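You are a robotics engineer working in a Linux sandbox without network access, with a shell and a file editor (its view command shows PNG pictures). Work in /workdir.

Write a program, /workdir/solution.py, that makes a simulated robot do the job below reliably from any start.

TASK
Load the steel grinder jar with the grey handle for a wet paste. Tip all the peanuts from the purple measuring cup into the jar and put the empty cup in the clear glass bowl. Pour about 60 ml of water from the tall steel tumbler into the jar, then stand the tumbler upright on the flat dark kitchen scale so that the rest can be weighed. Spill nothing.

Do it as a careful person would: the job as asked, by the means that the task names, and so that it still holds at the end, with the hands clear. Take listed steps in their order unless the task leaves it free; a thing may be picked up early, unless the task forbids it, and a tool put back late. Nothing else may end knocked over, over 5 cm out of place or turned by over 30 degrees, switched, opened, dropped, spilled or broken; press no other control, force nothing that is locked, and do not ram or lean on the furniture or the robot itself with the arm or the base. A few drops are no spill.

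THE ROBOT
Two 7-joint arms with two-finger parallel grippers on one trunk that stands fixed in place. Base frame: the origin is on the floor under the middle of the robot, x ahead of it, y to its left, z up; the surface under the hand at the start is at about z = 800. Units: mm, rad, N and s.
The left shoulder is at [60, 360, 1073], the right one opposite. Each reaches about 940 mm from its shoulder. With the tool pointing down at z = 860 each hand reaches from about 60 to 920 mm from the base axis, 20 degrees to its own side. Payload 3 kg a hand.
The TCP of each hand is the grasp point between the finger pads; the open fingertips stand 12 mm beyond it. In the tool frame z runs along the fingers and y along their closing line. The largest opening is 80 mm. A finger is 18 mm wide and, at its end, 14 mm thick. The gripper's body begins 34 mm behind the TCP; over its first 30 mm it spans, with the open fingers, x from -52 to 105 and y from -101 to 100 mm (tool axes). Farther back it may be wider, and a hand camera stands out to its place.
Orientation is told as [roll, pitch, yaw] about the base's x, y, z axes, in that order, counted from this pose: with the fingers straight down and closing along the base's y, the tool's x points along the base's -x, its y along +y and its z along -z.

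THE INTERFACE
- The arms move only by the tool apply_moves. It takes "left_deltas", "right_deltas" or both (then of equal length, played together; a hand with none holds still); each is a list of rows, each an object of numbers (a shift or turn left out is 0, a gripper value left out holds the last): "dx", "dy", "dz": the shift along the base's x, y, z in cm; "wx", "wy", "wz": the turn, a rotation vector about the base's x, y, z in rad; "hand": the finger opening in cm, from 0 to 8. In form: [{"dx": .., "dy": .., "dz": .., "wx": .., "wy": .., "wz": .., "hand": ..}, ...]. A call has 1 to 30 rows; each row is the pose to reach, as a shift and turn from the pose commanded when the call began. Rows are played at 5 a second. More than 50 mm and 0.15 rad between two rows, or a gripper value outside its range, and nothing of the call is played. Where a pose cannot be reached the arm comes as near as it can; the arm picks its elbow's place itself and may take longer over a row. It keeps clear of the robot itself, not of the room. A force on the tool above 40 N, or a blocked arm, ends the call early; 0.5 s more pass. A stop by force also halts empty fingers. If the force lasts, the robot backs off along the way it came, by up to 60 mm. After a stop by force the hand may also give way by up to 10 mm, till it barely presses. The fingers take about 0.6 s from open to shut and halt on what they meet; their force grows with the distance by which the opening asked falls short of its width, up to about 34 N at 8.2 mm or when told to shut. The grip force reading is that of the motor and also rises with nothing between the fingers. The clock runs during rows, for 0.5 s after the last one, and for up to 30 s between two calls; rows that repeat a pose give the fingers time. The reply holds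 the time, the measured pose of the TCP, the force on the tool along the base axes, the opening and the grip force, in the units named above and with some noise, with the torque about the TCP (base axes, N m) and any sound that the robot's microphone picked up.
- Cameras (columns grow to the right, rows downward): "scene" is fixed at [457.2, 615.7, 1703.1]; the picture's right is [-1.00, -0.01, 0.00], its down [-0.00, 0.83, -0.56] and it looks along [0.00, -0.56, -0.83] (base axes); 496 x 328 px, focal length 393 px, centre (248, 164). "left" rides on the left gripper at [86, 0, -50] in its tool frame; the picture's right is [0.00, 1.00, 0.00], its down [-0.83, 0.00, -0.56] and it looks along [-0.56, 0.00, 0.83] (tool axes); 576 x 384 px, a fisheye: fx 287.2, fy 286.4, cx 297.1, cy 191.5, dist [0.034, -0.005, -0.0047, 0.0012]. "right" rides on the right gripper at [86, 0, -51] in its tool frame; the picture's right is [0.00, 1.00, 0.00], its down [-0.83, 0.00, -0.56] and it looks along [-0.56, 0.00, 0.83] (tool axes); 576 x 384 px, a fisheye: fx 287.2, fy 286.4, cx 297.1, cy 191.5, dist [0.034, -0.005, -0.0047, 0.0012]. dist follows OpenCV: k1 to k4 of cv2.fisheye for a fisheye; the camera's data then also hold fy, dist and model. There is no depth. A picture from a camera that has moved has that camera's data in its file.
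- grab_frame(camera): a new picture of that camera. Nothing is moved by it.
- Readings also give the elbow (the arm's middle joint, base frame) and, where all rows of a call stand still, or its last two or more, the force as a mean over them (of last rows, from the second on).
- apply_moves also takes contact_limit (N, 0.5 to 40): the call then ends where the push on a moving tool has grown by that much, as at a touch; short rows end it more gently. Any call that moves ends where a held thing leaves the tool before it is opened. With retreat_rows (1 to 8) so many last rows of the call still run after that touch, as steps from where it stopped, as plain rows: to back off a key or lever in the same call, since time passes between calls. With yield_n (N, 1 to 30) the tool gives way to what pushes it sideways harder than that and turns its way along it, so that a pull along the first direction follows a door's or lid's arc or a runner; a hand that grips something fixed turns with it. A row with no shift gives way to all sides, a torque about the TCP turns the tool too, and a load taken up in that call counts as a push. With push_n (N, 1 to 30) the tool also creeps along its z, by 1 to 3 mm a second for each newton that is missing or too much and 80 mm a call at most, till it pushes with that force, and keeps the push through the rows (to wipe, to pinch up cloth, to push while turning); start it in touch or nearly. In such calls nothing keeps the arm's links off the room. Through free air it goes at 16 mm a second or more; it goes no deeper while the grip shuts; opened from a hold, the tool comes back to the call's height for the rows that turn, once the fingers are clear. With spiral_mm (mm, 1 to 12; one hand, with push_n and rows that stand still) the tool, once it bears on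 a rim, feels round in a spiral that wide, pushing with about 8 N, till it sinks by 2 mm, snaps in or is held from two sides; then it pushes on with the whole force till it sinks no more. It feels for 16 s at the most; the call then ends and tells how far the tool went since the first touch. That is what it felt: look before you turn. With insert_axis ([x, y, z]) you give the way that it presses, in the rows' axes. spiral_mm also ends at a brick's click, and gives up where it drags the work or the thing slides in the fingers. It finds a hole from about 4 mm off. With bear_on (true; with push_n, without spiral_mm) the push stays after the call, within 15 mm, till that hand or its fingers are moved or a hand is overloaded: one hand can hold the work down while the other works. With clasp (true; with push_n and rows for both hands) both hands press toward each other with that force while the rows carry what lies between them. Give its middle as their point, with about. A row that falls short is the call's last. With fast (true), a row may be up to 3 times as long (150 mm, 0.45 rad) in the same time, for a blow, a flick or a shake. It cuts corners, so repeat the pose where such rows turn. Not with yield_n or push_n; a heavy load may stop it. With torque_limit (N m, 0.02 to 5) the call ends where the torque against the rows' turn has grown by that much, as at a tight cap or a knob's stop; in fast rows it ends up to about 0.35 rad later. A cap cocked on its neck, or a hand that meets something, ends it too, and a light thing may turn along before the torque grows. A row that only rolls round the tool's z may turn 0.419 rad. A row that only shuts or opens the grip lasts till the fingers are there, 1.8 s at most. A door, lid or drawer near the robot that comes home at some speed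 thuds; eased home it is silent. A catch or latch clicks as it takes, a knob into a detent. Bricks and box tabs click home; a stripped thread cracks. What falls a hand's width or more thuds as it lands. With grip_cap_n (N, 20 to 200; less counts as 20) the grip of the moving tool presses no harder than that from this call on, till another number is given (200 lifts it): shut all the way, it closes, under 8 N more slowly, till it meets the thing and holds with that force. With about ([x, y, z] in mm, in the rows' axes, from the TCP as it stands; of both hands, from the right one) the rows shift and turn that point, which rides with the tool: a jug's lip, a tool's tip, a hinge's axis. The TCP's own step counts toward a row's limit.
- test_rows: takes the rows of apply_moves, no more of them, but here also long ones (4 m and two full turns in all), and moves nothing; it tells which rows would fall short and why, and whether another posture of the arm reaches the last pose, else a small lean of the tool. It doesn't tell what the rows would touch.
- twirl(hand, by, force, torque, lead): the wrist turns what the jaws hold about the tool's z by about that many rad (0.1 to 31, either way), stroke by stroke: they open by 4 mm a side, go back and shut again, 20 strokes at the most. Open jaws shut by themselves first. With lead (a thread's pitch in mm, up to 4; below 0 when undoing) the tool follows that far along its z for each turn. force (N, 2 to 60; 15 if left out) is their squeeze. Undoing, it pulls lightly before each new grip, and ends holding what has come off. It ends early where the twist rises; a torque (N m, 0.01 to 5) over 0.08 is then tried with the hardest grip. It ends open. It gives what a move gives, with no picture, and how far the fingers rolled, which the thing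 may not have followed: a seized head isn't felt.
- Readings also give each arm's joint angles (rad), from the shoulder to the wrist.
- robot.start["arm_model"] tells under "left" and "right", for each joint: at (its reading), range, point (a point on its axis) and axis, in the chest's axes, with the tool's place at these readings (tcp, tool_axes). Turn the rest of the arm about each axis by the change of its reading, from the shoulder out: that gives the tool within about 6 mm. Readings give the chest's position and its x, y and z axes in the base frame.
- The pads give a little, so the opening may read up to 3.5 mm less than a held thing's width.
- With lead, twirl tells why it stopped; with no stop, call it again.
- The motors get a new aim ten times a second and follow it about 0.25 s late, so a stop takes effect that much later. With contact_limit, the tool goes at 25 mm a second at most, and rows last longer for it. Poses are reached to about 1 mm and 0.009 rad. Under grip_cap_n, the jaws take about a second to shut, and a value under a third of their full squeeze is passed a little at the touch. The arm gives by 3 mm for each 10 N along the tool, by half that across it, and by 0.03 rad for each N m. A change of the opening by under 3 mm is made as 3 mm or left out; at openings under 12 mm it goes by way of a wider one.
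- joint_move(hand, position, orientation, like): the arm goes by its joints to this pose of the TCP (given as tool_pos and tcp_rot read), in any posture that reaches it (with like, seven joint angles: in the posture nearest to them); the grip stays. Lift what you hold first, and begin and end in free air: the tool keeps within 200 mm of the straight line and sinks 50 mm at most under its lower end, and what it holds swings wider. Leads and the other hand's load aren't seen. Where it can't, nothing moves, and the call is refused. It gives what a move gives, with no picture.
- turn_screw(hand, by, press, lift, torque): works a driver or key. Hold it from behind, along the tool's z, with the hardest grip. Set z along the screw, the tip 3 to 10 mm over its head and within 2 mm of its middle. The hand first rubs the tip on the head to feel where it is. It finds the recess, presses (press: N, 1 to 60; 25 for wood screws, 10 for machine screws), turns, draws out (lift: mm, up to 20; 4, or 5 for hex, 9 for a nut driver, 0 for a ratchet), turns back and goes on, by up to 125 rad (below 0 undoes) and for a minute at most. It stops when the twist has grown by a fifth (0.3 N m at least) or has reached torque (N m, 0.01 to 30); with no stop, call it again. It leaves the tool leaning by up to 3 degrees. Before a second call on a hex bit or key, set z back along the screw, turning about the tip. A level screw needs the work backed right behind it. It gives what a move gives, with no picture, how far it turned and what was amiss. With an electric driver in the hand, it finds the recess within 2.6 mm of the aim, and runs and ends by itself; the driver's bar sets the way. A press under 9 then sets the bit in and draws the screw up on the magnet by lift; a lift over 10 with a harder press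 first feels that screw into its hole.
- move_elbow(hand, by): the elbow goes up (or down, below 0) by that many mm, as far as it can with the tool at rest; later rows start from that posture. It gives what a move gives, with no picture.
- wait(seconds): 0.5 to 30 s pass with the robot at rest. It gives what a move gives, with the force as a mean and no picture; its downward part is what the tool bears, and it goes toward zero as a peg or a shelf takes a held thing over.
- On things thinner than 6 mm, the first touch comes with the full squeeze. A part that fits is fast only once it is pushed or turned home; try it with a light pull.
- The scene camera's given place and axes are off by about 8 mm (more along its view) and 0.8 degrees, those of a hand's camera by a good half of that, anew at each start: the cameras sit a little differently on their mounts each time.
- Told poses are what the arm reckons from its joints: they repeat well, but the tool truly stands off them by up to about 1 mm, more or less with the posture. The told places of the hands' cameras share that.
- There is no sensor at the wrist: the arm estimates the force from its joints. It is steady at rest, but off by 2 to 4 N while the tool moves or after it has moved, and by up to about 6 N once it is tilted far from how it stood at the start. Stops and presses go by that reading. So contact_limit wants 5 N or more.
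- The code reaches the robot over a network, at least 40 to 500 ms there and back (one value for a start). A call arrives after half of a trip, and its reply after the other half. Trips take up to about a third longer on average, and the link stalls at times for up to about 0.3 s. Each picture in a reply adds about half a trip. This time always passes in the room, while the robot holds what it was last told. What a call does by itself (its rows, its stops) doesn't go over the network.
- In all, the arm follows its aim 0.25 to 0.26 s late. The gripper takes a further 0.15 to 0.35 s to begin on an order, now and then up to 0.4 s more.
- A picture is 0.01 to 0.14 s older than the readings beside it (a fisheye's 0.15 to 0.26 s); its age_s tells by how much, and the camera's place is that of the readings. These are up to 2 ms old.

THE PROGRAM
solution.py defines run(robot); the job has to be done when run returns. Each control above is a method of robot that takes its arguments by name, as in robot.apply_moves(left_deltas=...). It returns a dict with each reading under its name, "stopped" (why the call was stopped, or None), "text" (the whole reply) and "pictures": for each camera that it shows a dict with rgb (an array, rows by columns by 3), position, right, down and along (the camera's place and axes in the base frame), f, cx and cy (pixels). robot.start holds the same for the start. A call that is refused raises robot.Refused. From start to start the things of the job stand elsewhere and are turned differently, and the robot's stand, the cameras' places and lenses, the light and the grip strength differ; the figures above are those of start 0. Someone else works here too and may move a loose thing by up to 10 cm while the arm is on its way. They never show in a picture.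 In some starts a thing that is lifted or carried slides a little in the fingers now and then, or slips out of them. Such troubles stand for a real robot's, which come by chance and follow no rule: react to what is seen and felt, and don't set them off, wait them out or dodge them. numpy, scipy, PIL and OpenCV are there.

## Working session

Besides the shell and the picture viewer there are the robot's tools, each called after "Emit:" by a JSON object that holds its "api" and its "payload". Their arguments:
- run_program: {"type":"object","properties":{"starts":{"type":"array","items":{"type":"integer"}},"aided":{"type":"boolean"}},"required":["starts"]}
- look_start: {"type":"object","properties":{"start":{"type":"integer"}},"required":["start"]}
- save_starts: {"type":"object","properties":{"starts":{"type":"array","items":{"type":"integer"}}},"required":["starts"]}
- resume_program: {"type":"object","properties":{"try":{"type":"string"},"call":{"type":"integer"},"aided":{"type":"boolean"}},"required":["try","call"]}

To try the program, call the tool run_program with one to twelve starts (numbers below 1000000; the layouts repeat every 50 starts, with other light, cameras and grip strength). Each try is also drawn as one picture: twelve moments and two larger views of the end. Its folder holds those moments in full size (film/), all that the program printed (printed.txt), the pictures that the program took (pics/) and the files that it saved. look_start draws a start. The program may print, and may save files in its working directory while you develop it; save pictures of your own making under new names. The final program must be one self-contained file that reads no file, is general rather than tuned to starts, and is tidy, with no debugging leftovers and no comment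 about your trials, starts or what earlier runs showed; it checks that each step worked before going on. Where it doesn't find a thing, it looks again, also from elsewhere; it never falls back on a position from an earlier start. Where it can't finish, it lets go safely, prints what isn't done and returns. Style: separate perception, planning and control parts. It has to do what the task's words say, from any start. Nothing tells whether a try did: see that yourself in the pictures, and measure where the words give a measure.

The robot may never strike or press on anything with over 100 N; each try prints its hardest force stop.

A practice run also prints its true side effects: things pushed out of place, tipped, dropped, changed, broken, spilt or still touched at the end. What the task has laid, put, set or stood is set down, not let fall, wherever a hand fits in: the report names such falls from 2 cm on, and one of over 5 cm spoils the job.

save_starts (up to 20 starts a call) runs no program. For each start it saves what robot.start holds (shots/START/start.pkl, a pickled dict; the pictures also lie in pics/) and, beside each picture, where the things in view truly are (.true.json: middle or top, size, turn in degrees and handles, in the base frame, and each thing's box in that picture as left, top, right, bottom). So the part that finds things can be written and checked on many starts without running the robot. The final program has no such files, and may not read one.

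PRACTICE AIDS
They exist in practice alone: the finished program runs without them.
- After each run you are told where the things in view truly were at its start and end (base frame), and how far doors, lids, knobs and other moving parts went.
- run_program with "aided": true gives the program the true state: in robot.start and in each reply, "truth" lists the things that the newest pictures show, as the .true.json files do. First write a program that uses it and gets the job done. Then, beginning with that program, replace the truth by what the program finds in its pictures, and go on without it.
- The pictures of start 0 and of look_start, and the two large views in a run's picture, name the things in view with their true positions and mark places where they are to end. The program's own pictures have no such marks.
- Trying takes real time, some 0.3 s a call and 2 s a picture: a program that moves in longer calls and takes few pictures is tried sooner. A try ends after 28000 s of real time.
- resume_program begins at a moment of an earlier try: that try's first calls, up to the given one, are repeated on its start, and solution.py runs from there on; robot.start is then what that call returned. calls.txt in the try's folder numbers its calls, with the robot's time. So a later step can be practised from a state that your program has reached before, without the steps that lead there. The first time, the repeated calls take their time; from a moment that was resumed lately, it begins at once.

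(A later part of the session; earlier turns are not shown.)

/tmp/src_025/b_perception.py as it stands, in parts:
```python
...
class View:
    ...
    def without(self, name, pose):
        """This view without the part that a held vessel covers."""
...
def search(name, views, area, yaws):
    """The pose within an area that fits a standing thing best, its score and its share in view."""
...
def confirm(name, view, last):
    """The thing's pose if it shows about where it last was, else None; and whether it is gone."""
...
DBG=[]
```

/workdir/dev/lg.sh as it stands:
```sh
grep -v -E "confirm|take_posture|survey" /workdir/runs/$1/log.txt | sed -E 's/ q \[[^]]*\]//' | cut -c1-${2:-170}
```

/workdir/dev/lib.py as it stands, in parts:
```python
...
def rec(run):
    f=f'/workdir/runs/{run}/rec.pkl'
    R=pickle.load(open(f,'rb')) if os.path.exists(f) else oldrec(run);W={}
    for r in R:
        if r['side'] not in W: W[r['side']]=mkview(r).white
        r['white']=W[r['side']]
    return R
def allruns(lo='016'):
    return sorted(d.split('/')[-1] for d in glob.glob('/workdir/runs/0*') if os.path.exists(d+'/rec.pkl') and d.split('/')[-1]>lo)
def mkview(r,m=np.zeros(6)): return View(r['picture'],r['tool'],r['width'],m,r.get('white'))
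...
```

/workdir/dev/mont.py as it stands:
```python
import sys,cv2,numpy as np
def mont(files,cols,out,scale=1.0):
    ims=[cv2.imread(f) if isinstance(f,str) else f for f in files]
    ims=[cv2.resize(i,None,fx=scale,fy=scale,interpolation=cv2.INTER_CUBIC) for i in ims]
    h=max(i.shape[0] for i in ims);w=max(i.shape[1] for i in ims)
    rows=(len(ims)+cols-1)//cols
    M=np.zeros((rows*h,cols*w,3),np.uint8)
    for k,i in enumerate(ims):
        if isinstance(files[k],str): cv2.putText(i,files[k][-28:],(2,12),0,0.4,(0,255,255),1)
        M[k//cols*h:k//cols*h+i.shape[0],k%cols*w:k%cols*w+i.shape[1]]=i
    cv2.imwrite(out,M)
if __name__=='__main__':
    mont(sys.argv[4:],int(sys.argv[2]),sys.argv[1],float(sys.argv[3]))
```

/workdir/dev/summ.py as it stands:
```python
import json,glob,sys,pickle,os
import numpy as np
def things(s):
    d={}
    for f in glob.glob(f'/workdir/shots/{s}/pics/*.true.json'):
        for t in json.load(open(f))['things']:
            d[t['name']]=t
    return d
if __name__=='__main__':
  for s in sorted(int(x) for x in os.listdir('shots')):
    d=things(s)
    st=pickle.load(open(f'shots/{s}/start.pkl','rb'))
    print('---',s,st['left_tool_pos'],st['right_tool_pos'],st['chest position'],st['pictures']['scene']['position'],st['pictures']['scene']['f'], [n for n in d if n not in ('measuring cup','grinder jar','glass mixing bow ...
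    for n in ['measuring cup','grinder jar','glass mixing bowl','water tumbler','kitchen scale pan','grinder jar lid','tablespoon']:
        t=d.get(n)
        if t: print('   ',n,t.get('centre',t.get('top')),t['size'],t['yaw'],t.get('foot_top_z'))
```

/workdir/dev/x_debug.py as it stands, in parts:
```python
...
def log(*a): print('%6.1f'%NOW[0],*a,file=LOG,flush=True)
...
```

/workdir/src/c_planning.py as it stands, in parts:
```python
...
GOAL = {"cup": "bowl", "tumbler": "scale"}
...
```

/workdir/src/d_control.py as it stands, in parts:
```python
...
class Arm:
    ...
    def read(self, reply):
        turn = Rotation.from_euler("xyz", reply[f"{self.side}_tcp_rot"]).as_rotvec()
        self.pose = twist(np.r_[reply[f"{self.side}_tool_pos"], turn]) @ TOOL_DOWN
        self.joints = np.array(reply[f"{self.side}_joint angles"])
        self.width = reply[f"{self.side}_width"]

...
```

Emit:
{"api": "run_program", "payload": {"starts": [211,212,213,214,215,216,217,218,219,203,258,252], "aided": true}}

```text
start 211: the program ran to its end; ended at 405 s after 154 calls; force stops 0; side effects: none; picture: runs/028_start211/film.png
truly, at the start (base frame, mm): measuring cup middle [410.0, -85.0, 817.0], turned -32.0 degrees; grinder jar middle [761.0, -58.0, 856.0], turned 93.0 degrees; glass mixing bowl middle [354.0, -434.0, 844.0], turned -101.0 degrees; water tumbler middle [638.0, 173.0, 848.0], turned -128.0 degrees; kitchen scale pan top [378.0, 300.0, 818.0], turned -90.0 degrees; lid latch middle [765.0, -131.0, 904.0], slid to 0.0 (shut 0.0, open 9.0); tablespoon middle [621.0, -195.0, 809.0], turned -101.0 degrees; coconut slice middle [629.0, -139.0, 811.0], turned -102.0 degrees; coconut slice middle [640.0, -139.0, 808.0], turned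 -101.0 degrees; coconut slice middle [624.0, -128.0, 806.0], turned -101.0 degrees; dough ball middle [555.0, -460.0, 816.0]
truly, at the end (base frame, mm): measuring cup middle [371.0, -436.0, 825.0], turned 24.0 degrees; grinder jar middle [761.0, -58.0, 856.0], turned 93.0 degrees; glass mixing bowl middle [354.0, -434.0, 844.0], turned -101.0 degrees; water tumbler middle [371.0, 302.0, 866.0], turned -97.0 degrees; kitchen scale pan top [378.0, 300.0, 818.0], turned -90.0 degrees
truly, parts that move: lid latch slides from 0 (shut) to 9 (open) mm: 0 at the start, 0 to 0 on the way, 0 at the end; jar spindle turns from 0 (shut) to 360 (open) degrees: -0 at the start, -0.1 to -0 on the way, -0.1 at the end; pulse button slides from 0 (shut) to 4 (open) mm: -0 at the start, -0 to -0 on the way, -0 at the end; drive coupler turns from 0 (shut) to 360 (open) degrees: -0 at the start, -0 to -0 on the way, -0 at the end; speed dial turns from 0 (shut) to 135 (open) degrees: 0 at the start, 0 to 0 on the way, 0 at the end; kitchen scale tare button slides from 0 (shut) to 2 (open) mm: -0 at the start, -0 to -0 on the way, -0 at the end
Poured 61 ml of water.
The job is done.

start 212: the program ran to its end; ended at 343 s after 155 calls; force stops 0; side effects: none; picture: runs/028_start212/film.png
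truly, at the start (base frame, mm): measuring cup middle [627.0, -83.0, 817.0], turned 73.0 degrees; grinder jar middle [820.0, 155.0, 856.0], turned 15.0 degrees; glass mixing bowl middle [491.0, -401.0, 844.0], turned 95.0 degrees; water tumbler middle [525.0, 56.0, 848.0], turned 119.0 degrees; kitchen scale pan top [528.0, 300.0, 818.0], turned -90.0 degrees; lid latch middle [749.0, 136.0, 904.0], slid to 0.0 (shut 0.0, open 9.0); kitchen scale middle [510.0, 300.0, 809.0], turned -90.0 degrees
truly, at the end (base frame, mm): measuring cup middle [495.0, -380.0, 827.0], turned 119.0 degrees; grinder jar middle [820.0, 155.0, 856.0], turned 15.0 degrees; glass mixing bowl middle [491.0, -401.0, 844.0], turned 95.0 degrees; water tumbler middle [524.0, 301.0, 866.0], turned 90.0 degrees; kitchen scale pan top [528.0, 300.0, 818.0], turned -90.0 degrees
truly, parts that move: lid latch slides from 0 (shut) to 9 (open) mm: 0 at the start, 0 to 0 on the way, 0 at the end; kitchen scale tare button slides from 0 (shut) to 2 (open) mm: -0 at the start, -0 to -0 on the way, -0 at the end; jar spindle turns from 0 (shut) to 360 (open) degrees: -0 at the start, -0.1 to -0 on the way, -0.1 at the end; pulse button slides from 0 (shut) to 4 (open) mm: -0 at the start, -0 to -0 on the way, -0 at the end; speed dial turns from 0 (shut) to 135 (open) degrees: 0 at the start, 0 to 0 on the way, 0 at the end; drive coupler turns from 0 (shut) to 360 (open) degrees: -0 at the start, -0 to -0 on the way, -0 at the end
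Poured 60 ml of water.
The job is done.

start 213: the program ran to its end; ended at 299 s after 127 calls; force stops 0; side effects: none; picture: runs/028_start213/film.png
truly, at the start (base frame, mm): measuring cup middle [492.0, -90.0, 817.0], turned -96.0 degrees; grinder jar middle [698.0, 102.0, 856.0], turned -96.0 degrees; glass mixing bowl middle [320.0, -170.0, 844.0], turned -84.0 degrees; water tumbler middle [390.0, 79.0, 848.0], turned -165.0 degrees; kitchen scale pan top [378.0, 300.0, 818.0], turned -90.0 degrees; lid latch middle [706.0, 174.0, 904.0], slid to 0.0 (shut 0.0, open 9.0); coconut slice middle [629.0, -139.0, 811.0], turned -102.0 degrees; tablespoon middle [621.0, -195.0, 809.0], turned -101.0 degrees; coconut slice middle [624.0, -128.0, 806.0], turned -101.0 degrees; coconut slice middle [640.0, -139.0, 808.0], turned -101.0 degrees; kitchen scale middle [360.0, 300.0, 809.0], turned -90.0 degrees; grinder jar lid middle [595.0, 335.0, 823.0], turned -90.0 degrees
truly, at the end (base frame, mm): measuring cup middle [309.0, -158.0, 824.0], turned 164.0 degrees; grinder jar middle [698.0, 102.0, 856.0], turned -96.0 degrees; glass mixing bowl middle [320.0, -170.0, 844.0], turned -83.0 degrees; water tumbler middle [379.0, 298.0, 866.0], turned -150.0 degrees; kitchen scale pan top [378.0, 300.0, 818.0], turned -90.0 degrees
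truly, parts that move: lid latch slides from 0 (shut) to 9 (open) mm: 0 at the start, 0 to 0 on the way, 0 at the end; jar spindle turns from 0 (shut) to 360 (open) degrees: -0 at the start, -0 to -0 on the way, 0 at the end; pulse button slides from 0 (shut) to 4 (open) mm: -0 at the start, -0 to -0 on the way, -0 at the end; drive coupler turns from 0 (shut) to 360 (open) degrees: -0 at the start, -0 to -0 on the way, -0 at the end; speed dial turns from 0 (shut) to 135 (open) degrees: 0 at the start, 0 to 0 on the way, 0 at the end; kitchen scale tare button slides from 0 (shut) to 2 (open) mm: -0 at the start, -0 to -0 on the way, -0 at the end
Poured 59 ml of water.
The job is done.

start 214: the program ran to its end; ended at 279 s after 126 calls; force stops 0; side effects: none; picture: runs/028_start214/film.png
truly, at the start (base frame, mm): measuring cup middle [364.0, -33.0, 817.0], turned 109.0 degrees; grinder jar middle [684.0, 62.0, 856.0], turned -9.0 degrees; glass mixing bowl middle [349.0, -300.0, 844.0], turned 10.0 degrees; water tumbler middle [368.0, 137.0, 848.0], turned 145.0 degrees; kitchen scale pan top [428.0, 300.0, 818.0], turned -90.0 degrees; lid latch middle [612.0, 74.0, 904.0], slid to 0.0 (shut 0.0, open 9.0)
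truly, at the end (base frame, mm): measuring cup middle [345.0, -287.0, 824.0], turned 89.0 degrees; grinder jar middle [684.0, 62.0, 856.0], turned -9.0 degrees; glass mixing bowl middle [349.0, -301.0, 844.0], turned 9.0 degrees; water tumbler middle [429.0, 301.0, 866.0], turned 163.0 degrees; kitchen scale pan top [428.0, 300.0, 818.0], turned -90.0 degrees
truly, parts that move: lid latch slides from 0 (shut) to 9 (open) mm: 0 at the start, 0 to 0 on the way, 0 at the end; jar spindle turns from 0 (shut) to 360 (open) degrees: -0 at the start, -0 to -0 on the way, -0 at the end; kitchen scale tare button slides from 0 (shut) to 2 (open) mm: -0 at the start, -0 to -0 on the way, -0 at the end; pulse button slides from 0 (shut) to 4 (open) mm: -0 at the start, -0 to -0 on the way, -0 at the end; drive coupler turns from 0 (shut) to 360 (open) degrees: -0 at the start, -0 to -0 on the way, -0 at the end; speed dial turns from 0 (shut) to 135 (open) degrees: 0 at the start, 0 to 0 on the way, 0 at the end
Poured 60 ml of water.
The job is done.

start 215: the program ran to its end; ended at 376 s after 174 calls; force stops 0; side effects: none; picture: runs/028_start215/film.png
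truly, at the start (base frame, mm): measuring cup middle [418.0, -28.0, 817.0], turned -174.0 degrees; grinder jar middle [708.0, 110.0, 856.0], turned -40.0 degrees; glass mixing bowl middle [383.0, -494.0, 844.0], turned 8.0 degrees; water tumbler middle [661.0, -47.0, 848.0], turned 2.0 degrees; kitchen scale pan top [428.0, 300.0, 818.0], turned -90.0 degrees; lid latch middle [653.0, 157.0, 904.0], slid to 0.0 (shut 0.0, open 9.0); tablespoon middle [671.0, -195.0, 809.0], turned -101.0 degrees; coconut slice middle [679.0, -139.0, 811.0], turned -102.0 degrees; coconut slice middle [674.0, -128.0, 806.0], turned -101.0 degrees; coconut slice middle [690.0, -139.0, 808.0], turned -101.0 degrees; jar spindle middle [726.0, 95.0, 831.0], turned to -0.0 degrees (shut 0.0, open 360.0); kitchen scale middle [410.0, 300.0, 809.0], turned -90.0 degrees; grinder jar lid middle [645.0, 335.0, 823.0], turned -90.0 degrees; kitchen scale tare button middle [324.0, 245.0, 819.0], slid to -0.0 (shut 0.0, open 2.0)
truly, at the end (base frame, mm): measuring cup middle [398.0, -475.0, 829.0], turned 9.0 degrees; grinder jar middle [708.0, 110.0, 856.0], turned -40.0 degrees; glass mixing bowl middle [383.0, -494.0, 844.0], turned 8.0 degrees; water tumbler middle [428.0, 301.0, 866.0], turned 76.0 degrees; kitchen scale pan top [428.0, 300.0, 818.0], turned -90.0 degrees
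truly, parts that move: lid latch slides from 0 (shut) to 9 (open) mm: 0 at the start, 0 to 0 on the way, 0 at the end; jar spindle turns from 0 (shut) to 360 (open) degrees: -0 at the start, -0.1 to -0 on the way, -0.1 at the end; kitchen scale tare button slides from 0 (shut) to 2 (open) mm: -0 at the start, -0 to -0 on the way, -0 at the end; pulse button slides from 0 (shut) to 4 (open) mm: -0 at the start, -0 to -0 on the way, -0 at the end; speed dial turns from 0 (shut) to 135 (open) degrees: 0 at the start, 0 to 0 on the way, 0 at the end
Trying anew: the cup is no longer under the hand.
Trying anew: the cup has been moved.
Poured 60 ml of water.
The job is done.

start 216: the program ran to its end; ended at 322 s after 126 calls; force stops 0; side effects: none; picture: runs/028_start216/film.png
truly, at the start (base frame, mm): measuring cup middle [524.0, -84.0, 817.0], turned 167.0 degrees; grinder jar middle [730.0, 92.0, 856.0], turned -176.0 degrees; glass mixing bowl middle [359.0, -389.0, 844.0], turned -6.0 degrees; water tumbler middle [466.0, 128.0, 848.0], turned -176.0 degrees; kitchen scale pan top [428.0, 300.0, 818.0], turned -90.0 degrees
truly, at the end (base frame, mm): measuring cup middle [350.0, -375.0, 825.0], turned 95.0 degrees; grinder jar middle [730.0, 92.0, 856.0], turned -176.0 degrees; glass mixing bowl middle [359.0, -389.0, 844.0], turned -6.0 degrees; water tumbler middle [422.0, 301.0, 866.0], turned -176.0 degrees; kitchen scale pan top [428.0, 300.0, 818.0], turned -90.0 degrees
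truly, parts that move: lid latch slides from 0 (shut) to 9 (open) mm: 0 at the start, 0 to 0 on the way, 0 at the end; jar spindle turns from 0 (shut) to 360 (open) degrees: -0 at the start, -0 to -0 on the way, 0 at the end; kitchen scale tare button slides from 0 (shut) to 2 (open) mm: -0 at the start, -0 to -0 on the way, -0 at the end; pulse button slides from 0 (shut) to 4 (open) mm: -0 at the start, -0 to -0 on the way, -0 at the end; drive coupler turns from 0 (shut) to 360 (open) degrees: -0 at the start, -0 to -0 on the way, -0 at the end; speed dial turns from 0 (shut) to 135 (open) degrees: 0 at the start, 0 to 0 on the way, 0 at the end
Poured 57 ml of water.
The job is done.

start 217: the program ran to its end; ended at 337 s after 144 calls; force stops 0; side effects: none; picture: runs/028_start217/film.png
truly, at the start (base frame, mm): measuring cup middle [447.0, 2.0, 817.0], turned -131.0 degrees; grinder jar middle [633.0, 11.0, 856.0], turned 177.0 degrees; glass mixing bowl middle [341.0, -402.0, 844.0], turned -32.0 degrees; water tumbler middle [430.0, 136.0, 848.0], turned 49.0 degrees; kitchen scale pan top [378.0, 300.0, 818.0], turned -90.0 degrees; pulse button middle [740.0, 431.0, 874.0], slid to -0.0 (shut 0.0, open 4.0); drive coupler middle [840.0, 470.0, 954.0], turned to -0.0 degrees (shut 0.0, open 360.0); lid latch middle [706.0, 7.0, 904.0], slid to 0.0 (shut 0.0, open 9.0); grinder jar lid middle [595.0, 335.0, 823.0], turned -90.0 degrees; tablespoon middle [621.0, -195.0, 809.0], turned -101.0 degrees; coconut slice middle [629.0, -139.0, 811.0], turned -102.0 degrees; coconut slice middle [624.0, -128.0, 806.0], turned -101.0 degrees; coconut slice middle [640.0, -139.0, 808.0], turned -101.0 degrees; speed dial middle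 [735.0, 485.0, 868.0], turned to 0.0 degrees (shut 0.0, open 135.0); jar spindle middle [610.0, 12.0, 831.0], turned to -0.0 degrees (shut 0.0, open 360.0)
truly, at the end (base frame, mm): measuring cup middle [341.0, -387.0, 824.0], turned 111.0 degrees; grinder jar middle [633.0, 11.0, 856.0], turned 177.0 degrees; glass mixing bowl middle [341.0, -402.0, 844.0], turned -32.0 degrees; water tumbler middle [367.0, 301.0, 866.0], turned 139.0 degrees; kitchen scale pan top [378.0, 300.0, 818.0], turned -90.0 degrees
truly, parts that move: pulse button slides from 0 (shut) to 4 (open) mm: -0 at the start, -0 to -0 on the way, -0 at the end; drive coupler turns from 0 (shut) to 360 (open) degrees: -0 at the start, -0 to -0 on the way, -0 at the end; lid latch slides from 0 (shut) to 9 (open) mm: 0 at the start, 0 to 0 on the way, 0 at the end; speed dial turns from 0 (shut) to 135 (open) degrees: 0 at the start, 0 to 0 on the way, 0 at the end; jar spindle turns from 0 (shut) to 360 (open) degrees: -0 at the start, -0 to -0 on the way, -0 at the end; kitchen scale tare button slides from 0 (shut) to 2 (open) mm: -0 at the start, -0 to -0 on the way, -0 at the end
Trying anew: there are still peanuts in the cup.
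Poured 57 ml of water.
The job is done.

start 218: the program ran to its end; ended at 402 s after 164 calls; force stops 0; side effects: none; picture: runs/028_start218/film.png
truly, at the start (base frame, mm): measuring cup middle [465.0, -22.0, 817.0], turned -55.0 degrees; grinder jar middle [735.0, 134.0, 856.0], turned 6.0 degrees; glass mixing bowl middle [352.0, -335.0, 844.0], turned -91.0 degrees; water tumbler middle [599.0, -17.0, 848.0], turned -86.0 degrees; kitchen scale pan top [428.0, 300.0, 818.0], turned -90.0 degrees; lid latch middle [663.0, 127.0, 904.0], slid to 0.0 (shut 0.0, open 9.0); kitchen scale middle [410.0, 300.0, 809.0], turned -90.0 degrees; kitchen scale tare button middle [324.0, 245.0, 819.0], slid to -0.0 (shut 0.0, open 2.0); grinder jar lid middle [645.0, 335.0, 823.0], turned -90.0 degrees; jar spindle middle [758.0, 137.0, 831.0], turned to -0.0 degrees (shut 0.0, open 360.0)
truly, at the end (base frame, mm): measuring cup middle [366.0, -333.0, 823.0], turned -7.0 degrees; grinder jar middle [735.0, 134.0, 856.0], turned 7.0 degrees; glass mixing bowl middle [352.0, -335.0, 844.0], turned -91.0 degrees; water tumbler middle [430.0, 300.0, 866.0], turned -28.0 degrees
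truly, parts that move: lid latch slides from 0 (shut) to 9 (open) mm: 0 at the start, 0 to 0 on the way, 0 at the end; kitchen scale tare button slides from 0 (shut) to 2 (open) mm: -0 at the start, -0 to -0 on the way, -0 at the end; jar spindle turns from 0 (shut) to 360 (open) degrees: -0 at the start, -0 to -0 on the way, -0 at the end; pulse button slides from 0 (shut) to 4 (open) mm: -0 at the start, -0 to -0 on the way, -0 at the end; speed dial turns from 0 (shut) to 135 (open) degrees: 0 at the start, 0 to 0 on the way, 0 at the end
Trying anew: there are still peanuts in the cup.
Trying anew: there are still peanuts in the cup.
Poured 65 ml of water.
The job is done.

start 219: the program ran to its end; ended at 336 s after 128 calls; force stops 0; side effects: none; picture: runs/028_start219/film.png
truly, at the start (base frame, mm): measuring cup middle [495.0, 31.0, 817.0], turned -50.0 degrees; grinder jar middle [733.0, 219.0, 856.0], turned -21.0 degrees; glass mixing bowl middle [369.0, -297.0, 844.0], turned -117.0 degrees; water tumbler middle [546.0, 184.0, 848.0], turned -142.0 degrees; kitchen scale pan top [428.0, 350.0, 818.0], turned -90.0 degrees; lid latch middle [665.0, 246.0, 904.0], slid to 0.0 (shut 0.0, open 9.0); kitchen scale middle [410.0, 350.0, 809.0], turned -90.0 degrees; kitchen scale tare button middle [324.0, 295.0, 819.0], slid to -0.0 (shut 0.0, open 2.0); grinder jar lid middle [645.0, 385.0, 823.0], turned -90.0 degrees
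truly, at the end (base frame, mm): measuring cup middle [383.0, -288.0, 824.0], turned 66.0 degrees; grinder jar middle [733.0, 219.0, 856.0], turned -21.0 degrees; glass mixing bowl middle [369.0, -297.0, 844.0], turned -117.0 degrees; water tumbler middle [430.0, 351.0, 866.0], turned -112.0 degrees; kitchen scale pan top [428.0, 350.0, 818.0], turned -90.0 degrees
truly, parts that move: lid latch slides from 0 (shut) to 9 (open) mm: 0 at the start, 0 to 0 on the way, 0 at the end; kitchen scale tare button slides from 0 (shut) to 2 (open) mm: -0 at the start, -0 to -0 on the way, -0 at the end; jar spindle turns from 0 (shut) to 360 (open) degrees: -0 at the start, -0 to -0 on the way, -0 at the end; pulse button slides from 0 (shut) to 4 (open) mm: -0 at the start, -0 to -0 on the way, -0 at the end; speed dial turns from 0 (shut) to 135 (open) degrees: 0 at the start, 0 to 0 on the way, -0 at the end
Poured 56 ml of water.
The job is done.

start 203: the program ran to its end; ended at 410 s after 178 calls; force stops 0; side effects: none; picture: runs/028_start203/film.png
truly, at the start (base frame, mm): measuring cup middle [576.0, -60.0, 817.0], turned -21.0 degrees; grinder jar middle [789.0, 153.0, 856.0], turned -143.0 degrees; glass mixing bowl middle [430.0, -423.0, 844.0], turned 57.0 degrees; water tumbler middle [427.0, 92.0, 848.0], turned -24.0 degrees; kitchen scale pan top [478.0, 300.0, 818.0], turned -90.0 degrees; lid latch middle [848.0, 196.0, 904.0], slid to 0.0 (shut 0.0, open 9.0); grinder jar lid middle [695.0, 335.0, 823.0], turned -90.0 degrees; kitchen scale middle [460.0, 300.0, 809.0], turned -90.0 degrees; jar spindle middle [771.0, 139.0, 831.0], turned to -0.0 degrees (shut 0.0, open 360.0)
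truly, at the end (base frame, mm): measuring cup middle [440.0, -411.0, 824.0], turned 24.0 degrees; grinder jar middle [789.0, 153.0, 856.0], turned -143.0 degrees; glass mixing bowl middle [430.0, -423.0, 844.0], turned 57.0 degrees; water tumbler middle [480.0, 299.0, 866.0], turned 51.0 degrees; kitchen scale pan top [478.0, 300.0, 818.0], turned -90.0 degrees
truly, parts that move: lid latch slides from 0 (shut) to 9 (open) mm: 0 at the start, 0 to 0 on the way, 0 at the end; jar spindle turns from 0 (shut) to 360 (open) degrees: -0 at the start, -0 to -0 on the way, 0 at the end; kitchen scale tare button slides from 0 (shut) to 2 (open) mm: -0 at the start, -0 to -0 on the way, -0 at the end; pulse button slides from 0 (shut) to 4 (open) mm: -0 at the start, -0 to -0 on the way, -0 at the end; speed dial turns from 0 (shut) to 135 (open) degrees: 0 at the start, 0 to 0 on the way, 0 at the end; drive coupler turns from 0 (shut) to 360 (open) degrees: -0 at the start, -0 to -0 on the way, -0 at the end
Poured 58 ml of water.
The job is done.

start 258: the program ran to its end; ended at 436 s after 156 calls; force stops 0; side effects: none; picture: runs/028_start258/film.png
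truly, at the start (base frame, mm): measuring cup middle [457.0, -187.0, 817.0], turned 45.0 degrees; grinder jar middle [703.0, 32.0, 856.0], turned 102.0 degrees; glass mixing bowl middle [418.0, -422.0, 844.0], turned 148.0 degrees; water tumbler middle [464.0, -34.0, 848.0], turned -69.0 degrees; kitchen scale pan top [478.0, 250.0, 818.0], turned -90.0 degrees; dough ball middle [655.0, -510.0, 816.0]; kitchen scale middle [460.0, 250.0, 809.0], turned -90.0 degrees; kitchen scale tare button middle [374.0, 195.0, 819.0], slid to -0.0 (shut 0.0, open 2.0); tablespoon middle [721.0, -245.0, 809.0], turned -101.0 degrees
truly, at the end (base frame, mm): measuring cup middle [431.0, -428.0, 823.0], turned -7.0 degrees; grinder jar middle [703.0, 32.0, 856.0], turned 102.0 degrees; glass mixing bowl middle [418.0, -422.0, 844.0], turned 148.0 degrees; water tumbler middle [472.0, 247.0, 866.0], turned -62.0 degrees; kitchen scale pan top [478.0, 250.0, 818.0], turned -90.0 degrees
truly, parts that move: kitchen scale tare button slides from 0 (shut) to 2 (open) mm: -0 at the start, -0 to -0 on the way, -0 at the end; lid latch slides from 0 (shut) to 9 (open) mm: 0 at the start, 0 to 0 on the way, 0 at the end; jar spindle turns from 0 (shut) to 360 (open) degrees: -0 at the start, -0 to -0 on the way, -0 at the end; pulse button slides from 0 (shut) to 4 (open) mm: -0 at the start, -0 to -0 on the way, -0 at the end; speed dial turns from 0 (shut) to 135 (open) degrees: 0 at the start, 0 to 0 on the way, 0 at the end; drive coupler turns from 0 (shut) to 360 (open) degrees: -0 at the start, -0 to -0 on the way, -0 at the end
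Poured 59 ml of water.
The job is done.

start 252: the program ran to its end; ended at 342 s after 146 calls; force stops 0; side effects: none; picture: runs/028_start252/film.png
truly, at the start (base frame, mm): measuring cup middle [452.0, -201.0, 817.0], turned -1.0 degrees; grinder jar middle [701.0, 63.0, 856.0], turned -138.0 degrees; glass mixing bowl middle [341.0, -430.0, 844.0], turned 87.0 degrees; water tumbler middle [293.0, 85.0, 848.0], turned -82.0 degrees; kitchen scale pan top [428.0, 250.0, 818.0], turned -90.0 degrees; lid latch middle [755.0, 112.0, 904.0], slid to 0.0 (shut 0.0, open 9.0); tablespoon middle [671.0, -245.0, 809.0], turned -101.0 degrees; coconut slice middle [679.0, -189.0, 811.0], turned -102.0 degrees; coconut slice middle [690.0, -190.0, 808.0], turned -101.0 degrees; coconut slice middle [674.0, -178.0, 806.0], turned -101.0 degrees; grinder jar lid middle [645.0, 285.0, 823.0], turned -90.0 degrees; jar spindle middle [684.0, 48.0, 831.0], turned to -0.0 degrees (shut 0.0, open 360.0); pulse button middle [790.0, 381.0, 874.0], slid to -0.0 (shut 0.0, open 4.0); kitchen scale middle [410.0, 250.0, 809.0], turned -90.0 degrees
truly, at the end (base frame, mm): measuring cup middle [357.0, -449.0, 829.0], turned -7.0 degrees; grinder jar middle [701.0, 63.0, 856.0], turned -138.0 degrees; glass mixing bowl middle [341.0, -430.0, 844.0], turned 87.0 degrees; water tumbler middle [428.0, 250.0, 866.0], turned -62.0 degrees; kitchen scale pan top [428.0, 250.0, 818.0], turned -90.0 degrees
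truly, parts that move: lid latch slides from 0 (shut) to 9 (open) mm: 0 at the start, 0 to 0 on the way, 0 at the end; jar spindle turns from 0 (shut) to 360 (open) degrees: -0 at the start, -0 to -0 on the way, 0 at the end; pulse button slides from 0 (shut) to 4 (open) mm: -0 at the start, -0 to -0 on the way, -0 at the end; kitchen scale tare button slides from 0 (shut) to 2 (open) mm: -0 at the start, -0 to -0 on the way, -0 at the end; drive coupler turns from 0 (shut) to 360 (open) degrees: -0 at the start, -0 to -0 on the way, -0 at the end; speed dial turns from 0 (shut) to 135 (open) degrees: 0 at the start, 0 to 0 on the way, 0 at the end
Trying anew: there are still peanuts in the cup.
Poured 55 ml of water.
The job is done.
```

```bash
cd /workdir; grep -v -E "take_posture|survey" runs/028_start215/log.txt | sed -E 's/ q \[[^]]*\]//' | cut -c1-150 | grep -E "PIC|cup'\]" | sed -n 14,40p; sh dev/lg.sh 028_start218 140| grep -E "pour_pea|peanuts_show|route|pour_water|measure"; cd dev; python3 sp.py 028
```

```text
 175.7 held_pose ['cup'] <452.4 -39.3 941.1 yaw -25.2 tilt -6.3> ((0.50, 0.87)) rel <0.0 2.5 1.0 yaw -1.2 tilt -6.3>
 179.1 PIC 12 ['set_down', 'put_back'] ([420.0, -21.0, 862.0], 148.0, 6)
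 179.1 held_pose ['cup'] <453.0 -39.7 846.3 yaw -25.5 tilt -6.5> ((0.50, 0.89)) rel <0.5 2.3 1.6 yaw -1.5 tilt -6.4>
 187.4 best_pick ['cup'] (Pick right 0.1 <450.8 -42.4 800.0 yaw -23.9 tilt 0.0> Grip L-0 lean28 [ 0.82 -0.04 -0.05  2.44 -0.75  0.69 -1.37], False) ()
 204.5 PIC 13 ['take_stock', 'pick_up'] ([421.0, -19.0, 817.0], 148.0, 0)
 204.5 confirm ['cup'] (<452.1 -38.7 800.0 yaw -31.4 tilt 0.0>, False) ((cup, confirm, 0.89, 1.00)) 
 207.9 PIC 14 ['aim_anew', 'pick_up'] ([476.0, -44.0, 817.0], 144.0, 0)
 207.9 confirm ['cup'] (None, True) ((cup, confirm, 0.19, 0.90)) 
 211.9 best_pick ['cup'] (Pick right 0.1 <452.1 -38.7 800.0 yaw -31.4 tilt 0.0> Grip L-0 lean28 [ 0.85 -0.   -0.06  2.39 -0.71  0.78 -1.28], False) ()
 219.5 PIC 15 ['take_stock', 'pick_up'] ([476.0, -44.0, 817.0], 144.0, 0)
 219.5 confirm ['cup'] (None, True) ((cup, confirm, 0.20, 1.00)) 
 223.3 PIC 16 ['seek', 'take_stock', 'pick_up'] ([476.0, -44.0, 817.0], 144.0, 0)
 225.7 locate ['cup'] <503.4 -65.7 800.0 yaw -35.3 tilt 0.0> ((cup, locate, 0.92)) 
 229.3 best_pick ['cup'] (Pick right 0.1 <503.4 -65.7 800.0 yaw -35.3 tilt 0.0> Grip L-0 lean28 [ 0.76  0.06 -0.08  2.32 -0.71  0.76 -1.32], False) ()
 236.5 PIC 17 ['take_stock', 'pick_up'] ([476.0, -44.0, 817.0], 144.0, 0)
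 236.5 confirm ['cup'] (<505.0 -66.4 800.0 yaw -35.5 tilt 0.0>, False) ((cup, confirm, 0.94, 1.00)) 
 239.9 PIC 18 ['aim_anew', 'pick_up'] ([476.0, -44.0, 817.0], 144.0, 0)
 239.9 confirm ['cup'] (<504.7 -65.9 800.0 yaw -36.2 tilt 0.0>, False) ((cup, confirm, 0.88, 0.84)) 
 256.7 PIC 19 ['take_stock', 'put_away'] ([407.0, -454.0, 957.0], 16.0, 0)
 256.7 held_pose ['cup'] <372.3 -463.3 940.5 yaw -163.8 tilt 0.2> ((0.52, 0.75)) rel <-0.6 -0.1 0.6 yaw 1.0 tilt 0.5>
 260.8 PIC 20 ['set_down', 'put_away'] ([400.0, -464.0, 890.0], 12.0, 18)
 260.8 held_pose ['cup'] <368.6 -469.1 864.5 yaw -166.9 tilt 16.6> ((0.52, 0.75)) rel <0.9 0.9 1.4 yaw -1.4 tilt -2.0>
 270.2 PIC 21 ['put_away'] ([398.0, -475.0, 829.0], 9.0, 7)
 287.4 PIC 22 ['take_stock', 'pick_up'] ([661.0, -47.0, 848.0], 2.0, 0)
 290.9 PIC 23 ['aim_anew', 'pick_up'] ([661.0, -47.0, 848.0], 2.0, 0)
 306.8 PIC 24 ['take_stock'] ([710.0, 65.0, 988.0], 16.0, 1)
 308.4 PIC 25 ['water_left', 'pour_water'] ([710.0, 65.0, 988.0], 16.0, 1)
 120.8 route ['left'] Route 4.6 [ 120.     20.   -100.     10.36] [ 0.3   0.84 -0.23  1.1   0.66  1.39  1.18] () 
 139.4   tilt<pour_peanuts l [778.8, 131.0, 952.2] w 55.4 F [-0.1, -0.3, -0.7] 
 143.5   tilt<pour_peanuts l [764.0, 126.0, 923.3] w 55.4 F [-1.0, 1.8, -0.5] 
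 145.0 PIC 9 ['check_before_flow', 'pour_peanuts'] ([779.0, 94.0, 941.0], -67.0, 49)
 149.4   tilt<pour_peanuts l [757.1, 134.3, 920.0] w 55.4 F [-0.5, 2.3, 0.6] 
 153.5   tilt<pour_peanuts l [748.2, 149.7, 946.5] w 55.4 F [-0.9, 5.2, 2.3] 
 155.4   pour_peanuts l [748.1, 149.9, 947.0] w 55.4 F [-0.3, 5.4, 1.6] 
 160.1   tilt<pour_peanuts l [767.4, 124.6, 935.7] w 55.4 F [-1.0, 1.5, 0.6] 
 164.8   tilt<pour_peanuts l [780.8, 152.8, 952.1] w 55.1 F [-0.5, 0.1, 0.4] 
 166.3 PIC 10 ['pour_peanuts'] ([803.0, 180.0, 933.0], 50.0, 5)
 166.3 peanuts_show [] True (368) 
 170.0 route ['left'] Route 7.4 [ 135.      0.   -100.     14.64] [ 0.4   0.68 -0.3   1.42  0.79  1.09  1.57] () 
 186.5   tilt<pour_peanuts l [779.4, 133.7, 952.5] w 55.1 F [-1.2, 1.0, 0.1] 
 190.6   tilt<pour_peanuts l [764.7, 126.2, 924.5] w 55.0 F [-0.6, 1.7, -1.0] 
 192.0 PIC 12 ['check_before_flow', 'pour_peanuts'] ([796.0, 106.0, 937.0], -27.0, 45)
 198.8   tilt<pour_peanuts l [745.0, 145.9, 946.6] w 55.0 F [-0.7, 6.2, 1.3] 
 200.8   pour_peanuts l [744.8, 146.7, 947.0] w 55.0 F [0.1, 4.6, 1.5] 
 205.6   tilt<pour_peanuts l [770.0, 126.3, 935.5] w 55.0 F [-0.6, 0.9, 0.9] 
 210.2   tilt<pour_peanuts l [775.9, 158.0, 952.3] w 55.0 F [-0.3, 1.0, 1.1] 
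 211.7 PIC 13 ['pour_peanuts'] ([779.0, 193.0, 932.0], 86.0, 7)
 211.7 peanuts_show [] True (182) 
 215.4 route ['left'] Route 7.2 [ 120.      0.   -100.     14.64] [ 0.33  0.78 -0.25  1.21  0.72  1.28  1.41] () 
 230.2   tilt<pour_peanuts l [778.2, 129.2, 952.6] w 55.0 F [-0.5, 0.5, 0.8] 
 234.3   tilt<pour_peanuts l [761.8, 125.1, 923.8] w 55.0 F [-0.6, 0.1, 0.9] 
 235.7 PIC 15 ['check_before_flow', 'pour_peanuts'] ([786.0, 97.0, 937.0], -42.0, 45)
 242.6   tilt<pour_peanuts l [747.6, 149.0, 947.3] w 55.0 F [-0.6, 5.0, 2.4] 
 244.5   pour_peanuts l [748.0, 149.4, 947.7] w 55.0 F [0.1, 5.2, 2.4] 
 249.2   tilt<pour_peanuts l [767.7, 124.0, 935.9] w 55.0 F [-0.7, 0.7, 0.0] 
 253.9   tilt<pour_peanuts l [781.6, 153.0, 951.8] w 55.0 F [0.1, 1.1, 0.6] 
 255.3 PIC 16 ['pour_peanuts'] ([793.0, 186.0, 932.0], 71.0, 7)
 255.3 peanuts_show [] False (3) 
 257.1 route ['left'] Route 0.8 <336.6 -309.2 818.0 yaw -166.6 tilt 17.6> [1.   0.7  0.09 1.33 0.47 1.22 1.41] () 
 307.8 route ['left'] Route 0.3 [75.  0.  0.  0.] [ 0.57  0.77 -0.11  1.1  -0.51  1.44 -1.23] () 
 316.0 PIC 23 ['water_left', 'pour_water'] ([749.0, 101.0, 987.0], -87.0, 0)
 316.0 measure_water [] (<749.7 99.4 940.3 yaw 75.0 tilt 0.9>, 156.22) ((0.63, 1.00), 0.88, (0.63, 1.00), 0.88) 
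 320.5   tilt<pour_water l [749.2, 104.3, 987.3] w 69.2 F [0.4, 0.7, -1.8] 
 321.9 PIC 24 ['check_before_flow', 'pour_water'] ([743.0, 82.0, 963.0], -80.0, 46)
 328.0   pour_water l [750.1, 105.2, 986.0] w 69.0 F [-0.4, 0.4, -0.9] 
 331.7   tilt<pour_water l [749.0, 103.8, 999.0] w 68.9 F [0.3, 0.6, -2.1] 
 333.1 PIC 25 ['water_left', 'pour_water'] ([749.0, 106.0, 966.0], -88.0, 3)
 333.1 measure_water [] (<750.9 106.9 919.2 yaw 75.0 tilt -1.7>, 107.18) ((0.63, 0.92), 0.83, (0.63, 0.91), 0.83) 
 338.1   tilt<pour_water l [749.4, 106.4, 976.7] w 68.9 F [0.2, -0.1, 0.1] 
 339.5 PIC 26 ['check_before_flow', 'pour_water'] ([742.0, 81.0, 957.0], -77.0, 55)
 344.4   pour_water l [749.3, 104.6, 984.9] w 68.9 F [0.5, 1.3, -1.6] 
 348.1   tilt<pour_water l [748.6, 102.5, 998.8] w 68.9 F [0.4, 0.5, -3.0] 
 349.5 PIC 27 ['water_left', 'pour_water'] ([749.0, 104.0, 965.0], -88.0, 1)
 349.5 measure_water [] (<749.7 103.3 919.0 yaw 75.0 tilt -0.1>, 91.58) ((0.63, 0.92), 0.89, (0.63, 0.92), 0.89) 
 352.0 route ['left'] Route 0.2 <425.0 300.0 818.0 yaw 135.0 tilt 0.0> [ 0.51 -0.16 -0.2   2.36 -0.28  1.47 -0.36] () 
028_start203 ['105. 0. 100. 6.07', '255. 0. 0. 0.'] ['157.31', '99.63'] [(1, 992, 152), (0, 974, 397), (2, 955, -461)]
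028_start211 [' 240. 0. -100. 4.29', '300. -20. 0. 0.'] ['150.01', '89.29'] [(1, 654, 172), (1, 628, 214), (2, 344, -509)]
028_start212 ['105. 0. 100. 2.86', '75. 20. 0. 0.'] ['156.17', '95.76'] [(2, 755, -72), (1, 755, -75), (2, 450, -361)]
028_start213 ['120. -20. 100. 10.', '60. 0. 0. 0.71'] ['156.65', '97.97'] [(1, 883, -7), (0, 924, 100), (1, 776, 127)]
028_start214 ['120. 20. 100. 9.29', '60. 0. 0. 0.'] ['156.77', '97.12'] [(1, 673, -71), (2, 673, -71), (0, 538, 309)]
028_start215 ['105. 0. 100. 4.29', '60. 0. 0. 0.'] ['155.68', '96.16'] [(0, 374, -63), (1, 474, -7), (0, 659, 300)]
028_start216 ['120. 0. 100. 0.', '60. 0. 0. 0.'] ['155.99', '98.93'] [(2, 321, -340), (1, 941, 9), (0, 608, 334)]
028_start217 ['105. 0. 100. 0.', '105. 0. 100. 0.', '300. 0. 0. 0.'] ['156.40', '99.39'] [(2, 533, -225), (1, 532, -226), (0, 564, 117)]
028_start218 [' 120. 20. -100. 10.36', ' 135. 0. -100. 14.64', ' 120. 0. -100. 14.64', '75. 0. 0. 0.'] ['156.22', '107.18', '91.58'] [(0, 1028, 296), (0, 612, -31), (2, 609, -27)]
028_start219 [' 120. 0. -100. 4.29', '75. 0. 0. 0.'] ['156.73', '100.92'] [(1, 518, 219), (0, 569, 189), (0, 749, 162)]
028_start252 [' 255. 0. -100. 5.', ' 255. 0. -100. 5.', '60. 0. 0. 0.71'] ['156.97', '102.32'] [(0, 947, 133), (2, 486, -201), (1, 688, 135)]
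028_start258 ['240. 0. 100. 4.29', '60. 0. 0. 0.'] ['159.36', '100.18'] [(1, 1039, 49), (1, 988, -47), (0, 441, -37)]
```

View /tmp/m1.png

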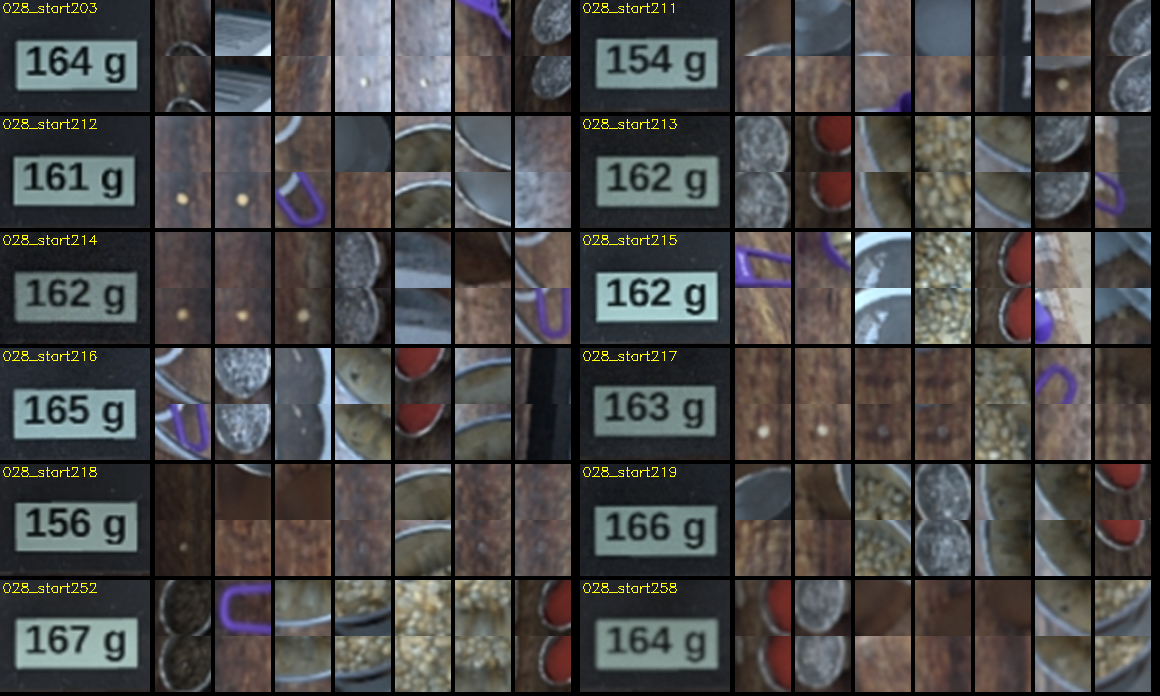

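```bash
cd /workdir; python3 - <<'EOF'
import glob,re,collections
c=collections.Counter();zs=collections.defaultdict(list)
for f in sorted(glob.glob('runs/02[2-8]*/log.txt')):
    L=open(f).read().split('\n')
    for i,l in enumerate(L):
        if 'feel<set_down' in l and 'feel<set_down' not in L[i+1]:
            w=float(re.search(r' w ([\d.]+)',l)[1]);k=('back' if 'put_back' in l else 'away', 'tumbler' if w>63 else 'cup')
            c[k+('stopped' in l,)]+=1;zs[k].append(float(re.search(r', ([\d.]+)\] w',l)[1]))
print(c);print({k:(min(v),max(v)) for k,v in zs.items()})
import numpy as np
for key in ('peanuts_show',):
    print(sorted(int(x) for f in glob.glob('runs/02[5-8]*/log.txt') for x in re.findall(r'peanuts_show \[\] \w+ \((\d+)\)',open(f).read())))
v=[(float(b),float(a),n,f.split('/')[1]) for f in glob.glob('runs/02[5-8]*/log.txt') for n,a,b in re.findall(r"held_pose \['(\w+)'\].*\(([\d.]+), ([\d.]+)\)\)",open(f).read())]
print(sorted(v)[:8],sorted(v,key=lambda x:x[1])[:5])
v=[(float(a),n,f.split('/')[1]) for f in glob.glob('runs/02[5-8]*/log.txt') for n,a in re.findall(r"\((\w+), locate, ([\d.]+)\)",open(f).read())]
for n in('cup','jar','bowl','tumbler','scale'): print(sorted(x for x in v if x[1]==n and x[0]>.3)[:4])
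v=[(float(a),f.split('/')[1]) for f in glob.glob('runs/02[5-8]*/log.txt') for a in re.findall(r"measure_water.*, ([\d.]+)\) ",open(f).read())]
print(sorted(v)[:5])
EOF
cd dev; cat > t44.py <<'EOF'
from lib import *
out={'bowl':[],'scale':[]}
for run in allruns('025'):
    for r in rec(run):
        if r['tag']!='set_down': continue
        goal=GOAL[r['name']];ves=r['tool']@np.linalg.inv(r['grip'])
        if np.linalg.norm((ves-r['things'][goal])[:2,3])>60: continue
        DBG.clear();confirm(goal,mkview(r,r['mount']).without(r['name'],ves),r['things'][goal]);out[goal].append(np.round(DBG[0][2:],2).tolist())
for k,v in out.items(): print(k,len(v),sorted(v)[:6],max(v))
EOF
python3 t44.py
```

```text
Counter({('away', 'cup', False): 43, ('away', 'tumbler', True): 41, ('back', 'cup', True): 27, ('away', 'cup', True): 2})
{('back', 'cup'): (828.6, 847.7), ('away', 'cup'): (845.4, 852.2), ('away', 'tumbler'): (898.0, 900.5)}
[0, 0, 0, 0, 0, 0, 0, 0, 0, 0, 0, 0, 0, 0, 0, 0, 0, 0, 0, 0, 0, 0, 0, 0, 0, 0, 0, 0, 0, 0, 0, 0, 0, 0, 0, 3, 5, 47, 114, 119, 182, 251, 292, 338, 347, 368, 380]
[(0.6, 0.59, 'tumbler', '025_start56'), (0.64, 0.52, 'cup', '027_start202'), (0.64, 0.52, 'cup', '028_start218'), (0.68, 0.54, 'cup', '028_start252'), (0.69, 0.52, 'cup', '027_start202'), (0.69, 0.52, 'cup', '028_start218'), (0.7, 0.53, 'cup', '027_start202'), (0.72, 0.5, 'cup', '028_start258')] [(0.89, 0.44, 'cup', '026_start6'), (0.91, 0.44, 'cup', '026_start6'), (0.85, 0.44, 'cup', '026_start6'), (0.83, 0.44, 'cup', '026_start6'), (0.94, 0.45, 'cup', '026_start6')]
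[(0.54, 'cup', '025_start115'), (0.57, 'cup', '028_start215'), (0.58, 'cup', '027_start207'), (0.59, 'cup', '025_start6')]
[(0.67, 'jar', '025_start12'), (0.67, 'jar', '028_start212'), (0.69, 'jar', '026_start62'), (0.72, 'jar', '026_start105')]
[(0.65, 'bowl', '028_start211'), (0.67, 'bowl', '027_start202'), (0.67, 'bowl', '028_start215'), (0.67, 'bowl', '028_start252')]
[(0.68, 'tumbler', '025_start115'), (0.7, 'tumbler', '025_start6'), (0.71, 'tumbler', '028_start215'), (0.72, 'tumbler', '026_start6')]
[(0.63, 'scale', '028_start214'), (0.67, 'scale', '027_start210'), (0.68, 'scale', '025_start12'), (0.73, 'scale', '028_start217')]
[(0.78, '028_start258'), (0.79, '027_start204'), (0.8, '027_start202'), (0.81, '025_start56'), (0.81, '027_start200')]
bowl 37 [[0.51, 0.44], [0.55, 0.36], [0.56, 0.39], [0.57, 0.44], [0.58, 0.41], [0.58, 0.41]] [0.7, 0.48]
scale 33 [[0.56, 0.49], [0.57, 0.51], [0.58, 0.56], [0.59, 0.56], [0.61, 0.55], [0.62, 0.44]] [0.71, 0.46]
```

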